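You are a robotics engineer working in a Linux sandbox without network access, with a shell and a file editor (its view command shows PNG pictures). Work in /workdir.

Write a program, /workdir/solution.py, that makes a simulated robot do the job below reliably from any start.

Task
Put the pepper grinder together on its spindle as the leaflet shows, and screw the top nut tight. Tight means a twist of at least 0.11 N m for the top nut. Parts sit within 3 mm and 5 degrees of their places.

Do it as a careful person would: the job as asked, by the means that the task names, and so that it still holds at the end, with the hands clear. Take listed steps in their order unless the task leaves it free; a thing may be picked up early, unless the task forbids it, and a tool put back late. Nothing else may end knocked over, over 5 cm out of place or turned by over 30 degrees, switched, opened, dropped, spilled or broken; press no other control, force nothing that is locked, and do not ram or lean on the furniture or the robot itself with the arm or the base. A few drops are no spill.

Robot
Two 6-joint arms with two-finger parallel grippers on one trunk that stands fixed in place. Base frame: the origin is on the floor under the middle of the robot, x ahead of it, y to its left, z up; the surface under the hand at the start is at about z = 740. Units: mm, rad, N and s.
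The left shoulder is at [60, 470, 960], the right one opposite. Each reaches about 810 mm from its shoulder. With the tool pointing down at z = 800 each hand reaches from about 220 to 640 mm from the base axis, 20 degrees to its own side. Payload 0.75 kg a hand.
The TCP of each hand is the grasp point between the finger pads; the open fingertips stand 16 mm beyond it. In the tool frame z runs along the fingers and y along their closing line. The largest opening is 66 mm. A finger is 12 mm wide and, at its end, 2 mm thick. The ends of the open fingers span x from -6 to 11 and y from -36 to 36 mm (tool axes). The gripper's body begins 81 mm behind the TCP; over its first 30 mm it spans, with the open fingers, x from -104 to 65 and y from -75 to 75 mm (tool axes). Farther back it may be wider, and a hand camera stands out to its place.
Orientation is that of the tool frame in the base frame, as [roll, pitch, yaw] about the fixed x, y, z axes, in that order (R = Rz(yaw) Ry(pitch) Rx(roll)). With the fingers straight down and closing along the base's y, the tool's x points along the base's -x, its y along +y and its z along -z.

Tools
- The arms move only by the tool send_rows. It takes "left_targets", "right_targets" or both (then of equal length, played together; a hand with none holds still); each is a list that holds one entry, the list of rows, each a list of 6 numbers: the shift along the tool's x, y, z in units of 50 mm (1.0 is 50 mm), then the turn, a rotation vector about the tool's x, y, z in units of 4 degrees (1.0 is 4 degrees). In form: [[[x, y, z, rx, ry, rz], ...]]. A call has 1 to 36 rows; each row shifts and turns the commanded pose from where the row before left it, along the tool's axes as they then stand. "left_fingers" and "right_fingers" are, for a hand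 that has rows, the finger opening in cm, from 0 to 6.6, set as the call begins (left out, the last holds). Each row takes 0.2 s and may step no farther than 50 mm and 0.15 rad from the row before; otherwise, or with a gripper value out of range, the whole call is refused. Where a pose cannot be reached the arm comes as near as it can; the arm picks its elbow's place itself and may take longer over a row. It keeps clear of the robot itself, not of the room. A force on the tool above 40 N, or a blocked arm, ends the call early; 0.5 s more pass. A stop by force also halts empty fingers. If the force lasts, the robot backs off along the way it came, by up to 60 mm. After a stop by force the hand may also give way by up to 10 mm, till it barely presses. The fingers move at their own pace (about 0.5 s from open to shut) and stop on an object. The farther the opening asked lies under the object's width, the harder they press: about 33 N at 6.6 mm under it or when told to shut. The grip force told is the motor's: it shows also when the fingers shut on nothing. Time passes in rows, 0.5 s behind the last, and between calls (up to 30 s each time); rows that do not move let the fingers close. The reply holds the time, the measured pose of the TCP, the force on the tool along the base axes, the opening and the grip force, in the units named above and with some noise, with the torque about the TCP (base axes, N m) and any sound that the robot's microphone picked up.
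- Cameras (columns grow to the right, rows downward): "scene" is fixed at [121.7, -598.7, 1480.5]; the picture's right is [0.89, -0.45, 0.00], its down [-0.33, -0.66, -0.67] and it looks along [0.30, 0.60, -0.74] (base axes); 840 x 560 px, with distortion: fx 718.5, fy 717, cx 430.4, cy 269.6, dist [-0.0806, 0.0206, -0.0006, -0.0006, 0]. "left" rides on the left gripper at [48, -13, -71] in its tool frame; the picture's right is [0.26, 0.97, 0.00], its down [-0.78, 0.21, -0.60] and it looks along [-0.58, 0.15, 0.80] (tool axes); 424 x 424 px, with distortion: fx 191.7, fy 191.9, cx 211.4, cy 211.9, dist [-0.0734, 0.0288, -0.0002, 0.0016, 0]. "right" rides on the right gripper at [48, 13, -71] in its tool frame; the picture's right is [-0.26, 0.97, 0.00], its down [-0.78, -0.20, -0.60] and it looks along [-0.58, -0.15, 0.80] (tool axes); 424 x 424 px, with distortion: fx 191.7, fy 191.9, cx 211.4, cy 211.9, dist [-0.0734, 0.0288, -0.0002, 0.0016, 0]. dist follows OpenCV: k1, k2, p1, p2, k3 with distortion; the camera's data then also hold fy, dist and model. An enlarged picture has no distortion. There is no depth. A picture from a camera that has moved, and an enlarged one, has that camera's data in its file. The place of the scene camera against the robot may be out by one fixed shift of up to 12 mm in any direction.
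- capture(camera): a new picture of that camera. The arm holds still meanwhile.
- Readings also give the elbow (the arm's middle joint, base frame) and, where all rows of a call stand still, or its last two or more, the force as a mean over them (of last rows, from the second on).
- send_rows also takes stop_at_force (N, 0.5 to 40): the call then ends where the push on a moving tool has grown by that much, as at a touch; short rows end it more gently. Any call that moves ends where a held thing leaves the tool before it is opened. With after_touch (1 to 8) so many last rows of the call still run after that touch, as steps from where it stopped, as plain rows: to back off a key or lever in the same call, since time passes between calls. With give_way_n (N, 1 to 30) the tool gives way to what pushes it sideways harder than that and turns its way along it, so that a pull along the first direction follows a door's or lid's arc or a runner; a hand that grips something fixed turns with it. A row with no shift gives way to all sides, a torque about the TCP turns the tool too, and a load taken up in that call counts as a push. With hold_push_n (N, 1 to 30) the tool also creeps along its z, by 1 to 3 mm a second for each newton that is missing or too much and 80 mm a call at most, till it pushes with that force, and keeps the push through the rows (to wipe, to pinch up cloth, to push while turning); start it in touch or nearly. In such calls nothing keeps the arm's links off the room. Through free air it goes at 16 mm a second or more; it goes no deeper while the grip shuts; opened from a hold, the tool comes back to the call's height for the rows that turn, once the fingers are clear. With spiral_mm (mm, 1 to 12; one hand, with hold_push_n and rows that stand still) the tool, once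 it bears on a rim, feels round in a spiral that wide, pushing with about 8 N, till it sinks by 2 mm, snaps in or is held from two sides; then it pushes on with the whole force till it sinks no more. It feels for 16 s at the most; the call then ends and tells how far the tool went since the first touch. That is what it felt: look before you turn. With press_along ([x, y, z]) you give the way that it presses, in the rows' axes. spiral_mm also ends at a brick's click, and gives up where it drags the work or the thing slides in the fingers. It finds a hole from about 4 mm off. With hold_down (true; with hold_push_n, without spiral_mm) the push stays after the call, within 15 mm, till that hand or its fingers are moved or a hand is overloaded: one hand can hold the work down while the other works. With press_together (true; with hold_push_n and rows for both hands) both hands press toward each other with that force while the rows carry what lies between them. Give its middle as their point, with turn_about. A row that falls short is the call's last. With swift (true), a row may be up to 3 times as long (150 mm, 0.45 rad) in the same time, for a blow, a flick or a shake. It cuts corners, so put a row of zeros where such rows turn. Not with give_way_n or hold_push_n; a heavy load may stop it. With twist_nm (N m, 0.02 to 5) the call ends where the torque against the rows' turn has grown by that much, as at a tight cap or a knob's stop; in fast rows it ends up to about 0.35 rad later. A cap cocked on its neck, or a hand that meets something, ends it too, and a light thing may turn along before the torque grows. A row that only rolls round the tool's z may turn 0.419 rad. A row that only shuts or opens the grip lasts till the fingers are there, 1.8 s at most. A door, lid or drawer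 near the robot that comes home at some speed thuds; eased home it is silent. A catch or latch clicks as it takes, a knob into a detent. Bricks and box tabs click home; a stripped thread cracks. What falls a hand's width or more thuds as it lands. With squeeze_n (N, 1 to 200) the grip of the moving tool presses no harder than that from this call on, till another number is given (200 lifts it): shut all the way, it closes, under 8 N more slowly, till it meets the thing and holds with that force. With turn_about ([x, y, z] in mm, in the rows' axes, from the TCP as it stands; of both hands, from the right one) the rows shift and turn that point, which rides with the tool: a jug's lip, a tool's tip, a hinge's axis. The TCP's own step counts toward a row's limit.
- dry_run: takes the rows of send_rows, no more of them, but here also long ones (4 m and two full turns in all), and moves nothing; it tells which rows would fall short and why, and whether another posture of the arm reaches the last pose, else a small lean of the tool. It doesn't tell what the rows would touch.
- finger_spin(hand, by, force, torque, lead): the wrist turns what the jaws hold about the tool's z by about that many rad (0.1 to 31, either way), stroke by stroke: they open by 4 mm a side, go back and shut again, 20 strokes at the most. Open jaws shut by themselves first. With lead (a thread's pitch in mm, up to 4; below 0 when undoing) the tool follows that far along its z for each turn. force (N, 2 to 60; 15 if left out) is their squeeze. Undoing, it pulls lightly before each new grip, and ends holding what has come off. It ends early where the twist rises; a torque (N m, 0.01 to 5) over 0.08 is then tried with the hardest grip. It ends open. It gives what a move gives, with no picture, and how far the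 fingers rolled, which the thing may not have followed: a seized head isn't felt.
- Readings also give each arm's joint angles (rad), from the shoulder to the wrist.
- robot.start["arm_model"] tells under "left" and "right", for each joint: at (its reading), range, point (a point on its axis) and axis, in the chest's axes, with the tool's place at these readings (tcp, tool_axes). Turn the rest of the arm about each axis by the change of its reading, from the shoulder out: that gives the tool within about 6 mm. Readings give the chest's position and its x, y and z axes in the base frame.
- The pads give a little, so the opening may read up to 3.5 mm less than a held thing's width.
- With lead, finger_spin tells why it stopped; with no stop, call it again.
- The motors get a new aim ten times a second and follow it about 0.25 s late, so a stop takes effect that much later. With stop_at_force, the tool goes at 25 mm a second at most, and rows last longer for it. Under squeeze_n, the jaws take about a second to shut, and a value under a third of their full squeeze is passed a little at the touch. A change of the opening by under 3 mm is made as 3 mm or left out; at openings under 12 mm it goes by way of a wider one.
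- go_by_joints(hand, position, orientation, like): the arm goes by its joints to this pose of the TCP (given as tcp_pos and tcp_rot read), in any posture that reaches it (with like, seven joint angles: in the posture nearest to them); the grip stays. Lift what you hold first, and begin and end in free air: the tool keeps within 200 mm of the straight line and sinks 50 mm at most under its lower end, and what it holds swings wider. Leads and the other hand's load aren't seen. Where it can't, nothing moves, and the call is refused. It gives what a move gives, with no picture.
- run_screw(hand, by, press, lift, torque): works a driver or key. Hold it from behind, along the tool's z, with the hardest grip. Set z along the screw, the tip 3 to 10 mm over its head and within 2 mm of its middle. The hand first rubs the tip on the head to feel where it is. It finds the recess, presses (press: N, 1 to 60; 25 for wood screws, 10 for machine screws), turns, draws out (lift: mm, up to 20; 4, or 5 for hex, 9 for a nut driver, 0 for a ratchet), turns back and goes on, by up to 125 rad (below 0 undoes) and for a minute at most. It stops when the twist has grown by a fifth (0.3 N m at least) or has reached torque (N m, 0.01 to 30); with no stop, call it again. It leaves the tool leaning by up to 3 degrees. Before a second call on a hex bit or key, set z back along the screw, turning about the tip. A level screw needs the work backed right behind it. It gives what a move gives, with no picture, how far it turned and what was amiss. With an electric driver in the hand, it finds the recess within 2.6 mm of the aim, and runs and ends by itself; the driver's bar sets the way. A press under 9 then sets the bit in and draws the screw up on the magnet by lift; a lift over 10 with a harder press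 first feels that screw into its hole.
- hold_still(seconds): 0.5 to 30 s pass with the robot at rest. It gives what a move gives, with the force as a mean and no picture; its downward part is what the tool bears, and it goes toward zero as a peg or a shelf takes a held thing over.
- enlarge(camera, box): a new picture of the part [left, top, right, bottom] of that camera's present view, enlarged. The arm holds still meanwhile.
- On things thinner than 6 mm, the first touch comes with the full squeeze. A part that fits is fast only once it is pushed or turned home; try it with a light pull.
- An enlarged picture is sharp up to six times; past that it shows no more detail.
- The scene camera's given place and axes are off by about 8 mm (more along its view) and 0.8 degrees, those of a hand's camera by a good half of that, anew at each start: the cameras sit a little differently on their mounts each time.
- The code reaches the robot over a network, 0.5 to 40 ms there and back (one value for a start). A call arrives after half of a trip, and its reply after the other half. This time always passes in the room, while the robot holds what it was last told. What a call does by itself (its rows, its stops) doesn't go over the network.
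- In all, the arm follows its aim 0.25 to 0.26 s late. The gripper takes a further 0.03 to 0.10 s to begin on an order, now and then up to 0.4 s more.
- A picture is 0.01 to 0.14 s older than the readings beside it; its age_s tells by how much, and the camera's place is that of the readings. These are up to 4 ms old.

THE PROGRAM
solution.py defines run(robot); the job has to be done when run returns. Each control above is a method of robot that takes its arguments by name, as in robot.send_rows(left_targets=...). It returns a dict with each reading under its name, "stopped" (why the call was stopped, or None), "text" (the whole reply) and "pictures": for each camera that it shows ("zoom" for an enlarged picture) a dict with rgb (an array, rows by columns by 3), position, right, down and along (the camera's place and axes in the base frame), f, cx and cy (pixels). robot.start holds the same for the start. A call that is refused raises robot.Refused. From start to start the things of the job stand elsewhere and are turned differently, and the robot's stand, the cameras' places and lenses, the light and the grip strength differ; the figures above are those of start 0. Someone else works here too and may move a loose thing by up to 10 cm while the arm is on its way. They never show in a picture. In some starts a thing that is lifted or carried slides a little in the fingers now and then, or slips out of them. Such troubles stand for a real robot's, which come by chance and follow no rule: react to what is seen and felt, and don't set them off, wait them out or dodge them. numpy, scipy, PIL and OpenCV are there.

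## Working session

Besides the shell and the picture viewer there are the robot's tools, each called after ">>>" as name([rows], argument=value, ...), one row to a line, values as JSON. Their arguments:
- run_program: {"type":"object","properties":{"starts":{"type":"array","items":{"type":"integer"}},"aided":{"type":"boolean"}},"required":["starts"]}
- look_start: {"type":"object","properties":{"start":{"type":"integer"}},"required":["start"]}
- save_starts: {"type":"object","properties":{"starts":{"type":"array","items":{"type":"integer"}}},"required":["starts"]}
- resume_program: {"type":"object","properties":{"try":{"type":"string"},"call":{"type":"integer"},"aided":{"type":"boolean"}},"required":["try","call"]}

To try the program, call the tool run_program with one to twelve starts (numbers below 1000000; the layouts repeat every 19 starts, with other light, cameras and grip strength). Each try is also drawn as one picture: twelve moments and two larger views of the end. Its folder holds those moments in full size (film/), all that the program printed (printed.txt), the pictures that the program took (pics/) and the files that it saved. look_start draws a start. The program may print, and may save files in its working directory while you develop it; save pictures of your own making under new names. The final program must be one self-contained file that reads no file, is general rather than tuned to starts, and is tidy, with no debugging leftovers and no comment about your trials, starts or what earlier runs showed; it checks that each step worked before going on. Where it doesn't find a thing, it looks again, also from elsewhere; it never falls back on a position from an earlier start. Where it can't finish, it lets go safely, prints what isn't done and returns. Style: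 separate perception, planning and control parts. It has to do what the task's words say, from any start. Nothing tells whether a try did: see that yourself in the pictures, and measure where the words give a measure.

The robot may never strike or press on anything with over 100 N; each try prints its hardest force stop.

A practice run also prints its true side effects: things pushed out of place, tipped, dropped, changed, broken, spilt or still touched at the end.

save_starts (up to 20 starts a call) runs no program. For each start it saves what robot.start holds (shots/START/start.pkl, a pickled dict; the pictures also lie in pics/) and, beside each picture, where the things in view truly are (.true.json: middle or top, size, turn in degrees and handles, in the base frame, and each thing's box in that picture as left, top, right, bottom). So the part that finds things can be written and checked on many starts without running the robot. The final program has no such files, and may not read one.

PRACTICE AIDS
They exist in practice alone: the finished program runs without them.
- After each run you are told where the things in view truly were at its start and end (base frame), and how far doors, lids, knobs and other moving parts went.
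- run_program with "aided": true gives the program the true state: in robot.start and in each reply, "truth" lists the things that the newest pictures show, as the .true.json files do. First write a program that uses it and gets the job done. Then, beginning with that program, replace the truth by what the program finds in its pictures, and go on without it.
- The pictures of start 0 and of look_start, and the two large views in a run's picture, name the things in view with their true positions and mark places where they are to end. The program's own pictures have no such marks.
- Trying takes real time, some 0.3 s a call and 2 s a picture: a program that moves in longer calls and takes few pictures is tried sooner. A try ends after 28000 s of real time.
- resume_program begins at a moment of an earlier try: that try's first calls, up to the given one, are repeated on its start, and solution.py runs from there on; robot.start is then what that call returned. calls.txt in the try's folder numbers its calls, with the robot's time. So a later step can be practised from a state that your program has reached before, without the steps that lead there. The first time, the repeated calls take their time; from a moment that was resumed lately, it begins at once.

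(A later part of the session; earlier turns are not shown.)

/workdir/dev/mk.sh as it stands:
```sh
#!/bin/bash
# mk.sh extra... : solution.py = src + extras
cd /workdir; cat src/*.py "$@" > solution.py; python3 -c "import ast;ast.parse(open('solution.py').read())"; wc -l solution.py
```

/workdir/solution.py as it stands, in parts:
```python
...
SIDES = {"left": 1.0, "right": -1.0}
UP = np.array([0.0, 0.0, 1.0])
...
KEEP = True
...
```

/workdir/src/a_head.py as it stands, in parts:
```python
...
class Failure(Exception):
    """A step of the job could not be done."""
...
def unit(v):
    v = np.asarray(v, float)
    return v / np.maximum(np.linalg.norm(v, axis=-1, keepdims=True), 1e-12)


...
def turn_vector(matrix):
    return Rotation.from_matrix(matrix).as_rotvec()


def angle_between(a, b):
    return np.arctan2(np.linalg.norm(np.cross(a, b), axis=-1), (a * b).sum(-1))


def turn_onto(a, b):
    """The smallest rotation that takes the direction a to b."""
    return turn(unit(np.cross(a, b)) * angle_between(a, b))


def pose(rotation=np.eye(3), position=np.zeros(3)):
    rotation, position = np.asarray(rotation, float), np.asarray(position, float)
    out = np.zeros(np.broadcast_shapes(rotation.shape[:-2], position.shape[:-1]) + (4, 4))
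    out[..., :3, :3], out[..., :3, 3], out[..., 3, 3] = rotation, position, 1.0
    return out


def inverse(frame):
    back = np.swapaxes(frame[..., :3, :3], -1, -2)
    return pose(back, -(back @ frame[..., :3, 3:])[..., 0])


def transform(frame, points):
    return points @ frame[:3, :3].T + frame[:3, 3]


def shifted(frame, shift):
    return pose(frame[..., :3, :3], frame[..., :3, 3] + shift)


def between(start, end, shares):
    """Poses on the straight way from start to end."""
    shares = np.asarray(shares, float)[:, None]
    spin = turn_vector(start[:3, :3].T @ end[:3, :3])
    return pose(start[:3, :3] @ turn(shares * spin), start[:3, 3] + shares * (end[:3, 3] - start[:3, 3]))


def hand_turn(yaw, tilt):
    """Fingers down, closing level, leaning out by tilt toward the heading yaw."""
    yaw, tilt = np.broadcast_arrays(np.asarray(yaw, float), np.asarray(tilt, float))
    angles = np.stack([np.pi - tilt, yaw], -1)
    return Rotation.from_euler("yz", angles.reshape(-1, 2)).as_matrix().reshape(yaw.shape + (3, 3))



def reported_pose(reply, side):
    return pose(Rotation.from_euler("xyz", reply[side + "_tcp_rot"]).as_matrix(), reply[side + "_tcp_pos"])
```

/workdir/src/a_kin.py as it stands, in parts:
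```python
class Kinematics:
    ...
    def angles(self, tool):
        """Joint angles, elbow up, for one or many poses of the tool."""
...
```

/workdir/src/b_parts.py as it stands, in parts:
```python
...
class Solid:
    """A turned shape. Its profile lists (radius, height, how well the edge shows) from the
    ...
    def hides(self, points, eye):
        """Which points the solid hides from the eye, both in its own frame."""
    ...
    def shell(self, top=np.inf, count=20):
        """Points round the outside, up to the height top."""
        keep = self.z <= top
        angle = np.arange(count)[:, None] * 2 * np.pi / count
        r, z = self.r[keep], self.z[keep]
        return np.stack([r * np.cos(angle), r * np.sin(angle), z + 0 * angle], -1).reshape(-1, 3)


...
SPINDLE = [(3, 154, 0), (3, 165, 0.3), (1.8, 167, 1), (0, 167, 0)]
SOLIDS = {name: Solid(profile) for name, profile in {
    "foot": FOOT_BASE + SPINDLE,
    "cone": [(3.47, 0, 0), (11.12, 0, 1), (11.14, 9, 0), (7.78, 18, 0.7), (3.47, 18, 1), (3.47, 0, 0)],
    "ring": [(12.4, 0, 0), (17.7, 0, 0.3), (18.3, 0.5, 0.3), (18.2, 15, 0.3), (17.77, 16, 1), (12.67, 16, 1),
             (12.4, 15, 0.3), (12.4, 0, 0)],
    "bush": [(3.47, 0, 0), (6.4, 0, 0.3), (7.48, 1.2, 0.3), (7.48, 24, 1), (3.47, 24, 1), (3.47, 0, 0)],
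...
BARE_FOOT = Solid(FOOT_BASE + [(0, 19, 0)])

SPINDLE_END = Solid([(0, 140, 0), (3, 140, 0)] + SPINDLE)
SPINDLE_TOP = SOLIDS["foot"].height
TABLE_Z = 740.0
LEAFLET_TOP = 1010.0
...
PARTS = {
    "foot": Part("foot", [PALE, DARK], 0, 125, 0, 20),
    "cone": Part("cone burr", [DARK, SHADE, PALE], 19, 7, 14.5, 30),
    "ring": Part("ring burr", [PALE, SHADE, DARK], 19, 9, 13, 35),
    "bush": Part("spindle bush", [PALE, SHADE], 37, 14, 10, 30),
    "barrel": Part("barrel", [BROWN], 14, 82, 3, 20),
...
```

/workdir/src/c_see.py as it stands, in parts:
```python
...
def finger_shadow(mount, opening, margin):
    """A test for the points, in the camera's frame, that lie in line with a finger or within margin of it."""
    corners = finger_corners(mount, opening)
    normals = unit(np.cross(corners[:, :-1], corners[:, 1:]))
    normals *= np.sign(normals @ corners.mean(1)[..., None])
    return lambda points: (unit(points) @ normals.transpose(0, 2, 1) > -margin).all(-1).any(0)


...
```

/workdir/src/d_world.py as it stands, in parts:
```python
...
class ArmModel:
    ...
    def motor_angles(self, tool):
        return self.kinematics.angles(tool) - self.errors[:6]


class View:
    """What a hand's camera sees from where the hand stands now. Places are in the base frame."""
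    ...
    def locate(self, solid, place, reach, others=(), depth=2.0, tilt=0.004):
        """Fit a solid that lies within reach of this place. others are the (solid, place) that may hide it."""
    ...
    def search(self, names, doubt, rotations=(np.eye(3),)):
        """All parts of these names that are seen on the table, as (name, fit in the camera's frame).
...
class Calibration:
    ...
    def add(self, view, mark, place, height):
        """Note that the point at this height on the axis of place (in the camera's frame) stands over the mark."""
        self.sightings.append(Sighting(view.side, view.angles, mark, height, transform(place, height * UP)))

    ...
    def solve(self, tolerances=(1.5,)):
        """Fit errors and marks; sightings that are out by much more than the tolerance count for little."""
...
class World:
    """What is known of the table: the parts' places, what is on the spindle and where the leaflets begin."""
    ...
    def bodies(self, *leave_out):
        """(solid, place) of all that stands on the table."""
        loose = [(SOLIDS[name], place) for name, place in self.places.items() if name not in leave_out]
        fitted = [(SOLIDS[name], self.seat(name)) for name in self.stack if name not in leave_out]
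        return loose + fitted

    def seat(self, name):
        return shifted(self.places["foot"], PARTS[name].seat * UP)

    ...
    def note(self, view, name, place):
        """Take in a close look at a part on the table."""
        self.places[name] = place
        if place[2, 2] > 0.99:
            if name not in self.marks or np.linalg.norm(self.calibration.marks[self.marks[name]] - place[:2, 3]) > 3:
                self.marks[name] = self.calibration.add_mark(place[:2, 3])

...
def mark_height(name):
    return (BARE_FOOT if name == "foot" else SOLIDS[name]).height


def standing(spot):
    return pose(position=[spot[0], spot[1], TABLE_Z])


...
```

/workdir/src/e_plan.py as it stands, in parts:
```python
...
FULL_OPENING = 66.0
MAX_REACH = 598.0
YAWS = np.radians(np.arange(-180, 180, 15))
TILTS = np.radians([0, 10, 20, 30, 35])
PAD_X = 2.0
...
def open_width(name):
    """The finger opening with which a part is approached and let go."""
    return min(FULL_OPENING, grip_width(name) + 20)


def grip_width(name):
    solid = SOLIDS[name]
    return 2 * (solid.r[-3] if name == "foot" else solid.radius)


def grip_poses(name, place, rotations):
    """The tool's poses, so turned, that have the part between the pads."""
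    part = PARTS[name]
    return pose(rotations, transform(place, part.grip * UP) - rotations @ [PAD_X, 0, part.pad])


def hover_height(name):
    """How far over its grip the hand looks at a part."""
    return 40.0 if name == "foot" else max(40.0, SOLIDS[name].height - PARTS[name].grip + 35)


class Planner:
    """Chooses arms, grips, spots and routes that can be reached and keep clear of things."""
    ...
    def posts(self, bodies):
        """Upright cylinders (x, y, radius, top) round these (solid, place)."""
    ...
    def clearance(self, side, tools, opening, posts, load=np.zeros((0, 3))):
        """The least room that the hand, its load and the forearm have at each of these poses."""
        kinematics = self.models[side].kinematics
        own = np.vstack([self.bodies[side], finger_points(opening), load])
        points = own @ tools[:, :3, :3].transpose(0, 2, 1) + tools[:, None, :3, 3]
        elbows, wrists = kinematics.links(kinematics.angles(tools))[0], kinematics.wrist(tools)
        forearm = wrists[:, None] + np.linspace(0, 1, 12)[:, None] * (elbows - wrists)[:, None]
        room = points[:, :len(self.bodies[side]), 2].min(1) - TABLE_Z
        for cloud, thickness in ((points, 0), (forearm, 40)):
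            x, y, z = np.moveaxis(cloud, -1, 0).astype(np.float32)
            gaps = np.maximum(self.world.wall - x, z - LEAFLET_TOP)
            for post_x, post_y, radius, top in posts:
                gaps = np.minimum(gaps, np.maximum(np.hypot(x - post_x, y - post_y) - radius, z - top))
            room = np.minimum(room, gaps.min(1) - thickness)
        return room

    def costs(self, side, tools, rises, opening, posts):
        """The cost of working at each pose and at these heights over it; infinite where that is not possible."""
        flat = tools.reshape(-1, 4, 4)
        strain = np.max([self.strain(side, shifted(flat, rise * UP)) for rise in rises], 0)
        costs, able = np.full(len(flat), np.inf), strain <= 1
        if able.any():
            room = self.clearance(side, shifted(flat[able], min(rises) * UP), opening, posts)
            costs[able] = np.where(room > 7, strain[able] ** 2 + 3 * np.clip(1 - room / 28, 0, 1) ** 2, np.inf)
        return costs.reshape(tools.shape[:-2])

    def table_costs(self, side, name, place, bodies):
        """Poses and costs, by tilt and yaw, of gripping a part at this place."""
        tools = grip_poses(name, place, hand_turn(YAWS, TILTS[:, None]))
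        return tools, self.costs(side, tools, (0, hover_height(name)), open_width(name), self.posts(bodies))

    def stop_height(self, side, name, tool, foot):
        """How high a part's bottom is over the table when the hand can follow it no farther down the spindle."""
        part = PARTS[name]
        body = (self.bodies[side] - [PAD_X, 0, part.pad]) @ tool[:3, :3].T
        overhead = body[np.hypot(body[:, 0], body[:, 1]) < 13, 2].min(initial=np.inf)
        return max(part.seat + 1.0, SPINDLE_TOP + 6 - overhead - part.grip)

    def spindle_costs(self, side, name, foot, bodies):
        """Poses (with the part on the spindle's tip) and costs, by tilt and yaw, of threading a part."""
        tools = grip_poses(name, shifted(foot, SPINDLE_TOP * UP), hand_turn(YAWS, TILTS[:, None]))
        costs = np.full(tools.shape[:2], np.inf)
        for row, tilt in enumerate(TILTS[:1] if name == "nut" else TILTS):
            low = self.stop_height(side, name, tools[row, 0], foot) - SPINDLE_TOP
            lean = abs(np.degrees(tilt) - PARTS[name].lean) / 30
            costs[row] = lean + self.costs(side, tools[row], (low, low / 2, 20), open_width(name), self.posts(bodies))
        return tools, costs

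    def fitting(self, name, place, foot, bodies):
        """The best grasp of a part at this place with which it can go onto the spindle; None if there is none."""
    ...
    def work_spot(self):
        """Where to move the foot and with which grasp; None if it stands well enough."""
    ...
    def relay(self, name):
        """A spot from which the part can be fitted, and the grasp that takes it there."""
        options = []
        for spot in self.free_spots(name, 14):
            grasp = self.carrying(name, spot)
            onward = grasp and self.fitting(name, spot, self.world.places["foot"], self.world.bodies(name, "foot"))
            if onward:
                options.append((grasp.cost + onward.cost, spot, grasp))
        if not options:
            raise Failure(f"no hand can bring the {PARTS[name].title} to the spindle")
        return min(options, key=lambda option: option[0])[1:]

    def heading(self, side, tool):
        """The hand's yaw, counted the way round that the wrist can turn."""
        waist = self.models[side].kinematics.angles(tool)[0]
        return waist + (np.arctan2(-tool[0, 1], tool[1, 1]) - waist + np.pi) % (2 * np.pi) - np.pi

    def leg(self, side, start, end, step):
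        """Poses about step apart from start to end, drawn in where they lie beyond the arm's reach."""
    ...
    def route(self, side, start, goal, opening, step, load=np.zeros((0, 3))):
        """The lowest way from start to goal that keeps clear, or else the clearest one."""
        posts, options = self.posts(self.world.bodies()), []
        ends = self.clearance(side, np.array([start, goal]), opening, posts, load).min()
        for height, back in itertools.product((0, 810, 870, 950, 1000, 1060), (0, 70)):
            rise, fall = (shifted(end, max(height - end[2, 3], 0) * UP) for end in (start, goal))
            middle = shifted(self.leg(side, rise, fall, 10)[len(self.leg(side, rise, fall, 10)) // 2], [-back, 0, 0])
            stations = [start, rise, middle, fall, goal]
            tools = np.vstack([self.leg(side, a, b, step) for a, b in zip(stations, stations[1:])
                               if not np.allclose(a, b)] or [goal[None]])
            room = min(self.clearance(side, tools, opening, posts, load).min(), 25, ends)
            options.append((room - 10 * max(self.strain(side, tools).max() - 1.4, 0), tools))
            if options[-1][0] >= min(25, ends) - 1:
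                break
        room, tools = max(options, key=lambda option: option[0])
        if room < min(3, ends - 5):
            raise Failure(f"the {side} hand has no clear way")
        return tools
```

View /workdir/view/a.png

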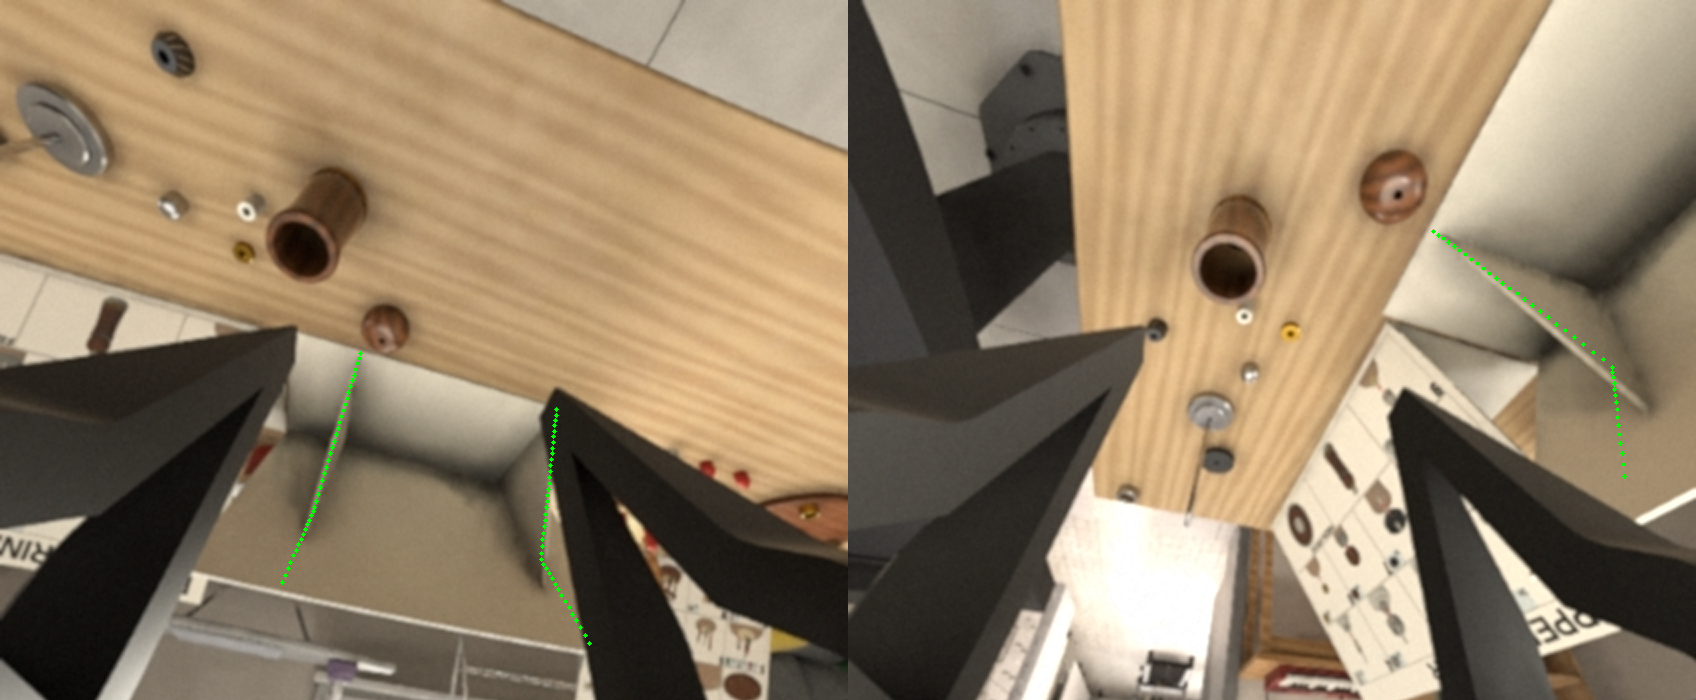

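```bash
cd /workdir; python3 - <<'E'
s=open('src/e_plan.py').read()
s=s.replace('''            gaps = np.maximum(self.world.wall - x, z - LEAFLET_TOP)
''','''            recess = np.maximum(np.minimum(0.3 * (z - TABLE_Z), 0.7 * (LEAFLET_TOP - z)), 0)
            gaps = np.maximum(self.world.wall + recess - x, z - LEAFLET_TOP)
''').replace('YAWS = np.radians(np.arange(-180, 180, 15))','YAWS = np.radians(np.arange(-180, 180, 10))').replace('''max(strain[able]''','''max(strain[able]''')
s=s.replace('''        costs, able = np.full(len(flat), np.inf), strain <= 1
''','''        costs, able = np.full(len(flat), np.inf), strain <= 1
        strain = strain + 0.1 * np.abs(self.models[side].motor_angles(flat)[:, 5])
''')
s=s.replace('''            middle = shifted(self.leg(side, rise, fall, 10)[len(self.leg(side, rise, fall, 10)) // 2], [-back, 0, 0])
            stations = [start, rise, middle, fall, goal]
''','''            across = self.leg(side, rise, fall, 10)
            stations = [start, rise, shifted(across[len(across) // 2], [-back, 0, 0]), fall, goal]
''')
open('src/e_plan.py','w').write(s)
E
cat > src/f_arm.py <<'E'


# ======================================================================================
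# Control
# ======================================================================================

ROW_SHIFT, ROW_TURN, MAX_ROWS = 50.0, np.radians(4), 36


class Arm:
    """Moves one hand to true poses, making up for the joints' offsets, sag and friction."""

    def __init__(self, robot, side, model):
        self.robot, self.side, self.model = robot, side, model
        self.command = reported_pose(robot.start, side)
        self.trim = np.zeros(6)
        self.width = FULL_OPENING
        self.read(robot.start)

    def read(self, reply):
        self.reply = reply
        self.angles = self.model.kinematics.angles(reported_pose(reply, self.side))
        self.opening = reply[self.side + "_opening"]

    @property
    def tool(self):
        """Where the hand is."""
        return self.model.tool(self.angles)

    @property
    def aim(self):
        """Where the hand was last sent."""
        return self.model.tool(self.model.kinematics.angles(self.command) - self.trim)

    def view(self):
        view = View(self.robot, self.side, self.model, self.opening)
        self.angles = view.angles
        return view

    def follow(self, tools, width=None, **options):
        """Pass through these poses, one to a row. False if the robot stopped on the way."""
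        commands = [self.command]
        for command in self.model.kinematics.tool(self.model.motor_angles(np.array(tools)) + self.trim):
            step = inverse(commands[-1]) @ command
            count = int(max(np.linalg.norm(step[:3, 3]) / 48, np.linalg.norm(turn_vector(step[:3, :3])) / 0.145)) + 1
            commands.extend(between(commands[-1], command, np.arange(1, count + 1) / count))
        steps = inverse(np.array(commands[:-1])) @ np.array(commands[1:])
        rows = np.c_[steps[:, :3, 3] / ROW_SHIFT, turn_vector(steps[:, :3, :3]) / ROW_TURN].tolist()
        if width is not None:
            self.width = width
            options[self.side + "_fingers"] = width / 10
        for first in range(0, len(rows), MAX_ROWS):
            self.read(self.robot.send_rows(**{self.side + "_targets": [rows[first:first + MAX_ROWS]]}, **options))
            if self.reply["stopped"]:
                self.command, self.trim = reported_pose(self.reply, self.side), np.zeros(6)
                return False
        self.command = commands[-1]
        return True

    def travel(self, tools, width=None):
        """Follow a route and come to rest gently."""
        before = tools[-2] if len(tools) > 1 else self.aim
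        self.trim = np.zeros(6)
        return self.follow([*tools[:-1], *between(before, tools[-1], [0.6, 0.9, 1.0])], width)

    def straight(self, goal, step, **options):
        start = self.aim
        count = int(np.linalg.norm(goal[:3, 3] - start[:3, 3]) / step) + 1
        return self.follow(between(start, goal, np.arange(1, count + 1) / count), **options)

    def fingers(self, width, **options):
        self.follow([self.aim] * 2, width, **options)

    def correct(self, gain):
        """Learn from how far the hand has come to rest off its aim."""
        self.trim += gain * (self.model.motor_angles(self.aim) - self.angles)

    def settle(self, goal, point, rise, tolerance, tries=8):
        """Come down on the goal until this point of the tool frame is there, each time making up for the last miss.

        Small corrections would stick in the joints' friction; a fresh approach repeats well.
        """
        for attempt in range(tries):
            if not self.follow([shifted(goal, share * rise * UP) for share in (1, 1, 0.6, 0.25, 0)]):
                return False
            miss = transform(self.tool, point) - transform(goal, point)
            if np.hypot(*miss[:2]) < tolerance * (1 + attempt / tries) and abs(miss[2]) < 1.0 + attempt / tries:
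                return True
            self.correct(1.0 if attempt == 0 else 0.6)
        return np.hypot(*miss[:2]) < 3 * tolerance
E
cat > src/g_task.py <<'E'


# ======================================================================================
# The job
# ======================================================================================

# x, y (to the hand's own side), z, yaw (likewise) and tilt in degrees
SURVEY = [(340, 330, 1030, 0, 15), (420, 300, 1035, -90, 5), (420, 200, 1035, -150, 0), (390, 0, 1030, -50, 20),
          (380, 100, 1030, -10, 28), (320, 90, 1030, 0, 0), (340, 80, 1030, 70, 0), (330, 150, 970, -20, 35)]
PARKING = (280, 450, 1050, 0, 0)
FREE_STEP, LOADED_STEP = 45.0, 28.0
MIN_FIT = 0.3


class Setback(Exception):
    """A step did not work out and is to be begun again."""


def station(side, x, y, z, yaw, tilt):
    sign = SIDES[side]
    return pose(hand_turn(sign * np.radians(yaw), np.radians(tilt)), [x, sign * y, z])


class Job:
    def __init__(self, robot):
        self.robot = robot
        self.world = World(robot.start)
        self.planner = Planner(self.world)
        self.arms = {side: Arm(robot, side, model) for side, model in self.world.calibration.models.items()}
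        self.working = None
        self.held, self.hold = None, None

    def run(self):
        self.survey()
        move = self.planner.work_spot()
        if move:
            self.attempt("foot", lambda: self.carry("foot", *move))
        for name in list(PARTS)[1:]:
            self.attempt(name, lambda: self.fit(name))
        self.use(None)

    def attempt(self, name, step):
        for _ in range(6):
            try:
                return step()
            except Setback as setback:
                print(f"{PARTS[name].title}: {setback}")
                self.recover()
        raise Failure(f"the {PARTS[name].title} could not be put in its place")

    def recover(self):
        if self.held:
            raise Failure("held")

    # ---- moving about

    def survey(self):
        looks = []
        for arm in self.arms.values():
            start = arm.aim
            arm.straight(pose(start[:3, :3], [min(start[0, 3], 300), start[1, 3] + 30 * SIDES[arm.side], 1045]), FREE_STEP)
            arm.travel(self.planner.leg(arm.side, arm.aim, station(arm.side, *PARKING), FREE_STEP), FULL_OPENING)
        for side, arm in self.arms.items():
            for where in SURVEY:
                arm.travel(self.planner.leg(side, arm.aim, station(side, *where), FREE_STEP))
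                view = arm.view()
                looks.append((view, view.search(PARTS, 0.06)))
            arm.straight(shifted(arm.aim, 70 * UP), FREE_STEP)
            arm.travel(self.planner.leg(side, arm.aim, station(side, *PARKING), FREE_STEP))
        self.world.survey(looks)

    def use(self, side):
        """Park the arm that has worked unless it is this one, and give this one."""
        if self.working not in (None, side):
            self.go(self.arms[self.working], station(self.working, *PARKING))
        self.working = side
        return self.arms.get(side)

    def go(self, arm, goal, width=None):
        load = transform(self.hold, SOLIDS[self.held].shell()) if self.held else np.zeros((0, 3))
        opening = max(arm.opening, width or 0)
        route = self.planner.route(arm.side, arm.aim, goal, opening, LOADED_STEP if self.held else FREE_STEP, load)
        if not arm.travel(route, width):
            raise Setback(f"the hand was stopped on its way ({arm.reply['stopped']})")

    # ---- picking up and putting down

    def look_at(self, view, name):
        """Where the loose part stands exactly."""
        world = self.world
        solid = BARE_FOOT if name == "foot" else SOLIDS[name]
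        fit = view.locate(solid, world.places[name], 8, world.bodies(name))
        if fit.score < MIN_FIT:
            raise Setback("it is not where it was")
        world.note(view, name, fit.place)
        world.calibration.add(view, world.marks[name], inverse(view.camera) @ fit.place, mark_height(name))
        return fit.place

    def pick(self, name, grasp):
        arm, pad = self.use(grasp.side), np.array([PAD_X, 0, PARTS[name].pad])
        self.go(arm, shifted(grasp.tool, hover_height(name) * UP), open_width(name))
        arm.correct(1.0)
        place = self.look_at(arm.view(), name)
        goal = grip_poses(name, place, grasp.tool[:3, :3])
        arm.straight(shifted(goal, 8 * UP), 12)
        arm.correct(1.0)
        if not arm.settle(goal, pad, 14, 0.6 if name == "nut" else 1.0):
            raise Setback("the fingers did not come to it")
        arm.fingers(0)
        if abs(arm.opening + 1.8 - grip_width(name)) > 3:
            arm.fingers(open_width(name))
            arm.straight(shifted(goal, hover_height(name) * UP), 20)
            raise Setback("the fingers did not close on it")
        self.held, self.hold = name, between_pads(name, inverse(arm.tool) @ place)
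        del self.world.places[name]
        self.world.marks.pop(name, None)
        arm.straight(shifted(goal, 35 * UP), 8)
        self.measure_hold(arm.view())
        return arm

    def measure_hold(self, view):
        """Find how the part sits in the fingers."""
        name = self.held
        if abs(view.opening + 1.8 - grip_width(name)) > 3:
            self.held = None
            raise Setback("it slipped out of the fingers")
        fit = view.locate(SOLIDS[name], view.tool @ self.hold, 2, depth=1.0, tilt=0.02)
        if fit.score < MIN_FIT:
            raise Setback("it is not seen in the fingers")
        self.hold = inverse(view.tool) @ fit.place

    def upright(self, rotation, bottom):
        """The tool's pose, turned about like this, that holds the part upright with its bottom there."""
        rotation = turn_onto(rotation @ self.hold[:3, 2], UP) @ rotation
        return pose(rotation, bottom - rotation @ self.hold[:3, 3])

    def best_turn(self, arm, tools, costs):
        """Of the planner's poses by tilt and yaw, the best rotation for the grip that the hand has."""
        row = np.abs(TILTS - np.arccos(-self.hold[2, 2])).argmin()
        if not np.isfinite(costs[row].min()):
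            raise Setback("the hand cannot reach there with this grip")
        return tools[row, costs[row].argmin(), :3, :3]

    def carry(self, name, spot, grasp):
        arm = self.pick(name, grasp)
        rotation = self.best_turn(arm, *self.planner.table_costs(arm.side, name, spot, self.world.bodies()))
        self.go(arm, self.upright(rotation, spot[:3, 3] + 35 * UP))
        arm.correct(1.0)
        self.measure_hold(arm.view())
        goal = self.upright(rotation, spot[:3, 3])
        arm.straight(shifted(goal, 10 * UP), 10)
        arm.correct(1.0)
        arm.settle(shifted(goal, 3 * UP), self.hold[:3, 3], 12, 2.0)
        arm.straight(shifted(goal, -2 * UP), 2)
        self.world.places[name] = standing(transform(arm.tool, self.hold[:3, 3]))
        self.let_go(arm, hover_height(name))
        self.look_at(arm.view(), name)

    def let_go(self, arm, rise):
        arm.fingers(open_width(self.held))
        self.held = None
        arm.straight(shifted(arm.aim, rise * UP), 15)

    # ---- the spindle

    def fit(self, name):
        world = self.world
        grasp = self.planner.fitting(name, world.places[name], world.places["foot"], world.bodies(name, "foot", *world.stack))
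        if grasp is None:
            self.carry(name, *self.planner.relay(name))
            return self.fit(name)
        arm = self.pick(name, grasp)
        rotation = self.best_turn(arm, *self.planner.spindle_costs(
            arm.side, name, world.places["foot"], world.bodies("foot", *world.stack)))
        if name == "nut":
            return self.screw(arm, rotation)
        for _ in range(5):
            tip = self.sight_tip(arm, rotation)
            if self.enter(arm, rotation, tip):
                break
        else:
            raise Setback("it did not go onto the spindle")
        self.lower(arm, rotation, tip)
        world.stack.append(name)
        self.let_go(arm, tip[2] + 45 - arm.aim[2, 3])
        self.check_seat(arm.view(), name)

    def sight_tip(self, arm, rotation):
        """Where the spindle's tip is, from a look at it from either side."""
        world, name = self.world, self.held
        sights = []
        for tool in self.planner.tip_looks(arm.side, name, self.hold, self.upright(
                rotation, world.places["foot"][:3, 3] + SPINDLE_TOP * UP)):
            self.go(arm, tool)
            view = arm.view()
            self.measure_hold(view)
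            load = [(SOLIDS[name], view.tool @ self.hold)]
            others = load + world.bodies("foot")
            base = view.locate(BARE_FOOT, world.places["foot"], 8, others + [(SPINDLE_ROD, world.places["foot"])])
            if base.score > MIN_FIT:
                world.places["foot"] = standing(base.place[:2, 3])
            end = view.locate(SPINDLE_END, world.places["foot"], 3, others, depth=1.0)
            if end.score < MIN_FIT:
                raise Setback("the spindle's tip is not seen")
            sights.append((view.camera[:3, 3], transform(end.place, SPINDLE_TOP * UP)))
        tip = crossing(sights)
        world.places["foot"] = standing(tip)
        return tip

    def enter(self, arm, rotation, tip):
        """Set the held part over the tip and push it on a little way."""
        bottom = self.hold[:3, 3]
        arm.follow([self.upright(rotation, tip + height * UP) for height in (25, 25, 25, 18, 12, 10)])
        arm.correct(1.0)
        if not arm.settle(self.upright(rotation, tip + 2 * UP), bottom, 16, 0.5 if SOLIDS[self.held].r[0] < 5 else 2):
            return False
        for depth in (2, 4.5, 7):
            arm.straight(self.upright(rotation, tip - depth * UP), 2)
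            if transform(arm.tool, bottom)[2] < tip[2] - 3:
                return True
        arm.straight(self.upright(rotation, tip + 25 * UP), 10)
        return False

    def lower(self, arm, rotation, tip):
        """Follow the spindle down as far as the hand can."""
        name, bottom = self.held, self.hold[:3, 3]
        low = tip[2] - SPINDLE_TOP + self.planner.stop_height(arm.side, name, pose(rotation), None)
        heights = np.linspace(tip[2] - 7, low, int((tip[2] - 7 - low) / 25) + 2)[1:]
        for height in heights:
            arm.straight(self.upright(rotation, np.r_[tip[:2], height]), 6)
            if transform(arm.tool, bottom)[2] > height + 6:
                break
            arm.correct(0.5)

    def check_seat(self, view, name):
        world = self.world
        fit = view.locate(SOLIDS[name], world.seat(name), 4, world.bodies(name))

    def screw(self, arm, rotation):
        tip = self.sight_tip(arm, rotation)
        raise Failure("nut")


def between_pads(name, hold):
    """A part's pose in the tool frame once the pads have centred it and set it square to them."""
    grip = transform(hold, PARTS[name].grip * UP) * [1, 0, 1]
    rotation = turn_onto(hold[:3, 2], unit(hold[:3, 2] * [1, 0, 1])) @ hold[:3, :3]
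    return pose(rotation, grip - PARTS[name].grip * rotation[:, 2])


def run(robot):
    try:
        Job(robot).run()
    except Failure as failure:
        print("Not done:", failure)
E
python3 - <<'E'
s=open('/workdir/src/e_plan.py').read()
s=s.replace('''    def heading(self''','''    def tip_looks(self, side, name, hold, tool):
        """Two poses near this one, in which the held part is on the tip, from which the camera sees the tip past it."""
        model, solid = self.models[side], SOLIDS[name]
        tip = transform(tool, hold[:3, 3])
        end = tip + np.array([(x, y, z) for x in (-5, 5) for y in (-5, 5) for z in (4, -15)])
        sideways, fingers = tool[:3, 1], finger_shadow(model.mount, grip_width(name), 0.04)
        shifts = np.array([up * UP + across * sideways + out * np.cross(sideways, UP) for up in (22, 30, 40, 55)
                           for across in (-25, -12, 0, 12, 25) for out in (-20, 0, 15, 30, 45)])
        tools = shifted(tool, shifts)
        room = self.clearance(side, tools, grip_width(name), self.posts(self.world.bodies()))
        able = (self.strain(side, tools) < 1.05) & (room > 10)
        for index in np.flatnonzero(able):
            camera, part = tools[index] @ model.mount, inverse(tools[index] @ hold)
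            able[index] = not (fingers(transform(inverse(camera), end)).any()
                               or solid.hides(transform(part, end), transform(part, camera[:3, 3])).any())
        if not able.any():
            raise Failure("the spindle's tip cannot be looked at")
        tools, lengths = tools[able], np.linalg.norm(shifts[able], axis=1)
        sights = unit((tools @ model.mount)[:, :3, 3] - tip)
        merit = np.minimum(angle_between(sights[:, None], sights), 0.45) - (1.2 * lengths + lengths[:, None]) / 500
        return tools[list(np.unravel_index(merit.argmax(), merit.shape))]

    def heading(self''')
s=s.replace('def stop_height(self, side, name, tool, foot)','def stop_height(self, side, name, tool)').replace('self.stop_height(side, name, tools[row, 0], foot)','self.stop_height(side, name, tools[row, 0])')
s=s.replace('self.world.bodies(name, "foot"))','self.world.bodies(name, "foot", *self.world.stack))')
open('/workdir/src/e_plan.py','w').write(s)
s=open('/workdir/src/g_task.py').read().replace('pose(rotation), None)','pose(rotation))'); open('/workdir/src/g_task.py','w').write(s)
s=open('/workdir/src/b_parts.py').read().replace('SPINDLE_TOP =','SPINDLE_ROD = Solid([(0, 19, 0), (3, 19, 0)] + SPINDLE)\nSPINDLE_TOP =').replace('[(0, 140, 0), (3, 140, 0)]','[(3, 140, 0)]'); open('/workdir/src/b_parts.py','w').write(s)
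s=open('/workdir/src/d_world.py').read()
s+='''

def crossing(sights):
    """The point that best fits these (eye, point): sharply across each line of sight, loosely along it."""
    weights = [np.eye(3) - 0.99 * np.outer(unit(point - eye), unit(point - eye)) for eye, point in sights]
    return np.linalg.solve(sum(weights), sum(weight @ point for weight, (_, point) in zip(weights, sights)))
'''
open('/workdir/src/d_world.py','w').write(s)
E
cat > dev/dbg.py <<'E'


# ---- development only
import pickle, time, sys, traceback
np.set_printoptions(precision=2, suppress=True, linewidth=220)
LOG = []; FITS = []; TAG = ['']; OUT = open('out.txt', 'w'); TRUTH = {}; NCALL = [0]; KEEP = True
_N={'pepper grinder foot':'foot','cone burr':'cone','ring burr':'ring','spindle bush':'bush','pepper grinder barrel':'barrel','spindle guide':'guide','pepper grinder head':'head','brass collar':'collar','top nut':'nut'}
def say(*a): print(NCALL[0], *a, file=OUT, flush=True)
class Tap:
    def __init__(s, robot):
        s._r = robot; s.start = robot.start; s.Refused = robot.Refused
    def __getattr__(s, name):
        f = getattr(s._r, name)
        def call(**kw):
            r = f(**kw); NCALL[0] += 1
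            TRUTH.update({_N[t['name']]: t for t in r.get('truth', []) or [] if t['name'] in _N})
            o = dict(r)
            o['pictures'] = {c: {k: (cv2.imencode('.png', v)[1] if k == 'rgb' else v) for k, v in p.items()} for c, p in r.get('pictures', {}).items()}
            LOG.append(dict(name=name, kw=kw, r=o, tag=TAG[-1]))
            if r.get('stopped'): say('   STOPPED', name, r['stopped'])
            for l in r['text'].split('\n'):
                if 'sound' in l or 'heard' in l: say('   ', l)
            return r
        return call
def tru(n):
    t = TRUTH.get(n); return t and (t['centre'], t['tilt'])
def wrap(cls, name, after=None, tag=True):
    f = getattr(cls, name)
    def g(self, *a, **k):
        if tag: TAG.append(name)
        try: r = f(self, *a, **k)
        finally:
            if tag: TAG.pop()
        if after: after(self, r, *a, **k)
        return r
    setattr(cls, name, g)
def sname(so): return next((n for n, s in [*SOLIDS.items(), ('base', BARE_FOOT), ('tip', SPINDLE_END)] if s is so), '?')
def deg(a): return np.degrees(a)
def _loc(v, f, so, place, reach, others=(), **k):
    c = UP * (167 if so is SPINDLE_END else so.height / 2)
    say('    locate', TAG[-1], sname(so), '%.2f' % f.score, transform(f.place, c), 'd', transform(f.place, c) - transform(place, c), 'tilt %.1f' % deg(angle_between(f.place[:3, 2], place[:3, 2])))
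    FITS.append(dict(call=len(LOG), tag=TAG[-1], name=sname(so), score=f.score, guess=inverse(v.camera) @ place, fit=inverse(v.camera) @ f.place, camera=v.camera, mount=v.model.mount, opening=v.opening, others=[(sname(s), inverse(v.camera) @ p) for s, p in others]))
wrap(View, 'locate', _loc, False)
def _fol(a, r, tools, *x, **k):
    say('      %s %s rows %d' % (a.side[0], TAG[-1], len(tools)), a.tool[:3, 3], 'miss', a.tool[:3, 3] - tools[-1][:3, 3], deg(turn_vector(a.tool[:3, :3] @ tools[-1][:3, :3].T)).round(1), 'F', np.array(a.reply[a.side + '_contact_force']).round(), 'op', a.opening)
wrap(Arm, 'follow', _fol, False)
wrap(Arm, 'settle')
def _surv(j, r):
    say('survey', {n: p[:2, 3].round() for n, p in j.world.places.items()}, 'wall', j.world.wall)
    for s, m in j.world.calibration.models.items(): say(s, deg(m.errors[:6]), m.errors[6:9])
wrap(Job, 'survey', _surv)
wrap(Job, 'pick', lambda j, r, n, g: say('PICKED', n, g.side, 'tilt %.0f yaw %.0f' % (deg(np.arccos(-g.tool[2, 2])), deg(np.arctan2(-g.tool[0, 1], g.tool[1, 1]))), 'grip at', transform(j.hold, PARTS[n].grip * UP), 'axis', j.hold[:3, 2], tru(n)))
wrap(Job, 'measure_hold', lambda j, r, v: say('    hold', transform(j.hold, PARTS[j.held].grip * UP), deg(np.arctan2(j.hold[:2, 2], -j.hold[2, 2]))))
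wrap(Job, 'sight_tip', lambda j, r, *a: say('  TIP', r, tru('foot')))
wrap(Job, 'enter', lambda j, r, *a: say('  ENTER', j.held, r))
wrap(Job, 'check_seat', lambda j, r, v, n: say('SEAT', n, tru(n), tru('foot')))
for n in ('lower', 'carry', 'look_at', 'go', 'let_go', 'screw'): wrap(Job, n)
_run = run
def run(robot):
    robot = Tap(robot); _print = print
    globals()['print'] = lambda *a, **k: _print(*a, **k) if 'file' in k else (say('PRINT', *a), _print(*a))
    try: _run(robot)
    except Exception: say(traceback.format_exc()); _print(traceback.format_exc()[-300:])
    finally: pickle.dump(dict(start=robot.start, log=LOG, fits=FITS), open('log.pkl', 'wb'))
E
dev/mk.sh dev/dbg.py; export OMP_NUM_THREADS=1; python3 dev/t_plan.py 7 8
```

```text
1432 solution.py
7: wall 528 foot [414. -36.] ->[313.  39.] r20/50(0.0) co:l20/0(0.6) ri:l35/10(0.2) bu:r30/-10(0.0) ba:l20/-70(0.0) gu:r20/-10(0.0) he:l20/-90(0.0) co:l20/30(0.0) nu:l0/-40(0.0) 3s
8: wall 628 foot [479. -49.] ->[381.  62.] r30/50(0.0) co:l20/-40(0.6) ri:r35/100(0.0) bu:l30/-100(0.1) ba:l20/-60(0.0) gu:l35/-30(1.4) he:l20/-70(0.0) co:r20/-20(0.4) RELAY [ 454. -126.] r10/40(0.0) nu:l0/-60(1.0) 3s
```

>>> run_program(starts=[3,11], aided=true)

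```text
start 3: the program ran to its end; ended at 440 s after 471 calls; force stops 0; side effects: pm nut is still touched; picture: runs/012_start3/film.png
truly, at the start (base frame, mm): pepper grinder foot middle [451.0, -107.0, 823.0], turned 143.0 degrees; cone burr middle [337.0, -277.0, 749.0], turned -127.0 degrees; ring burr middle [452.0, 137.0, 748.0], turned -158.0 degrees; spindle bush middle [345.0, -21.0, 752.0], turned -116.0 degrees; pepper grinder barrel middle [332.0, 124.0, 787.0], turned -81.0 degrees; spindle guide middle [342.0, -117.0, 747.0], turned 50.0 degrees; pepper grinder head middle [408.0, 24.0, 756.0], turned 157.0 degrees; brass collar middle [479.0, -4.0, 744.0], turned 5.0 degrees; top nut middle [428.0, -315.0, 750.0], turned -94.0 degrees; leaflet middle [674.0, -115.0, 873.0], turned -90.0 degrees; leaflet middle [666.0, 310.0, 873.0], turned 90.0 degrees
truly, at the end (base frame, mm): pepper grinder foot middle [439.0, -81.0, 823.0], turned 143.0 degrees; pepper grinder barrel middle [439.0, -81.0, 801.0], turned -129.0 degrees; spindle guide middle [439.0, -80.0, 849.0], turned 103.0 degrees; pepper grinder head middle [439.0, -81.0, 873.0], turned 167.0 degrees; brass collar middle [439.0, -81.0, 893.0], turned 6.0 degrees; top nut middle [464.0, -93.0, 926.0], turned -73.0 degrees; leaflet middle [674.0, -115.0, 873.0], turned -90.0 degrees
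Not done: nut

start 11: the program ran to its end; ended at 303 s after 320 calls; force stops 0; side effects: pm guide is still touched; picture: runs/012_start11/film.png
truly, at the start (base frame, mm): pepper grinder foot middle [429.0, 18.0, 823.0], turned 94.0 degrees; cone burr middle [354.0, 116.0, 749.0], turned -3.0 degrees; ring burr middle [331.0, -205.0, 748.0], turned -64.0 degrees; spindle bush middle [438.0, 168.0, 752.0], turned 38.0 degrees; pepper grinder barrel middle [416.0, 239.0, 787.0], turned 176.0 degrees; spindle guide middle [453.0, -69.0, 747.0], turned -119.0 degrees; pepper grinder head middle [524.0, 306.0, 756.0], turned 79.0 degrees; brass collar middle [489.0, 154.0, 744.0], turned -25.0 degrees; top nut middle [461.0, 93.0, 750.0], turned -100.0 degrees; leaflet middle [674.0, -15.0, 873.0], turned -90.0 degrees; leaflet middle [666.0, 410.0, 873.0], turned 90.0 degrees
truly, at the end (base frame, mm): pepper grinder foot middle [339.0, -1.0, 823.0], turned 84.0 degrees; cone burr middle [339.0, -1.0, 768.0], turned -23.0 degrees; ring burr middle [339.0, 0.0, 767.0], turned -24.0 degrees; spindle bush middle [339.0, -1.0, 789.0], turned -166.0 degrees; pepper grinder barrel middle [339.0, -1.0, 801.0], turned -171.0 degrees; spindle guide middle [336.0, 31.0, 939.0], turned -80.0 degrees; pepper grinder head middle [524.0, 306.0, 756.0], turned 79.0 degrees; brass collar middle [489.0, 154.0, 744.0], turned -25.0 degrees; top nut middle [461.0, 93.0, 750.0], turned -100.0 degrees; leaflet middle [674.0, -15.0, 873.0], turned -90.0 degrees
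spindle guide: the spindle's tip is not seen
Not done: held
```

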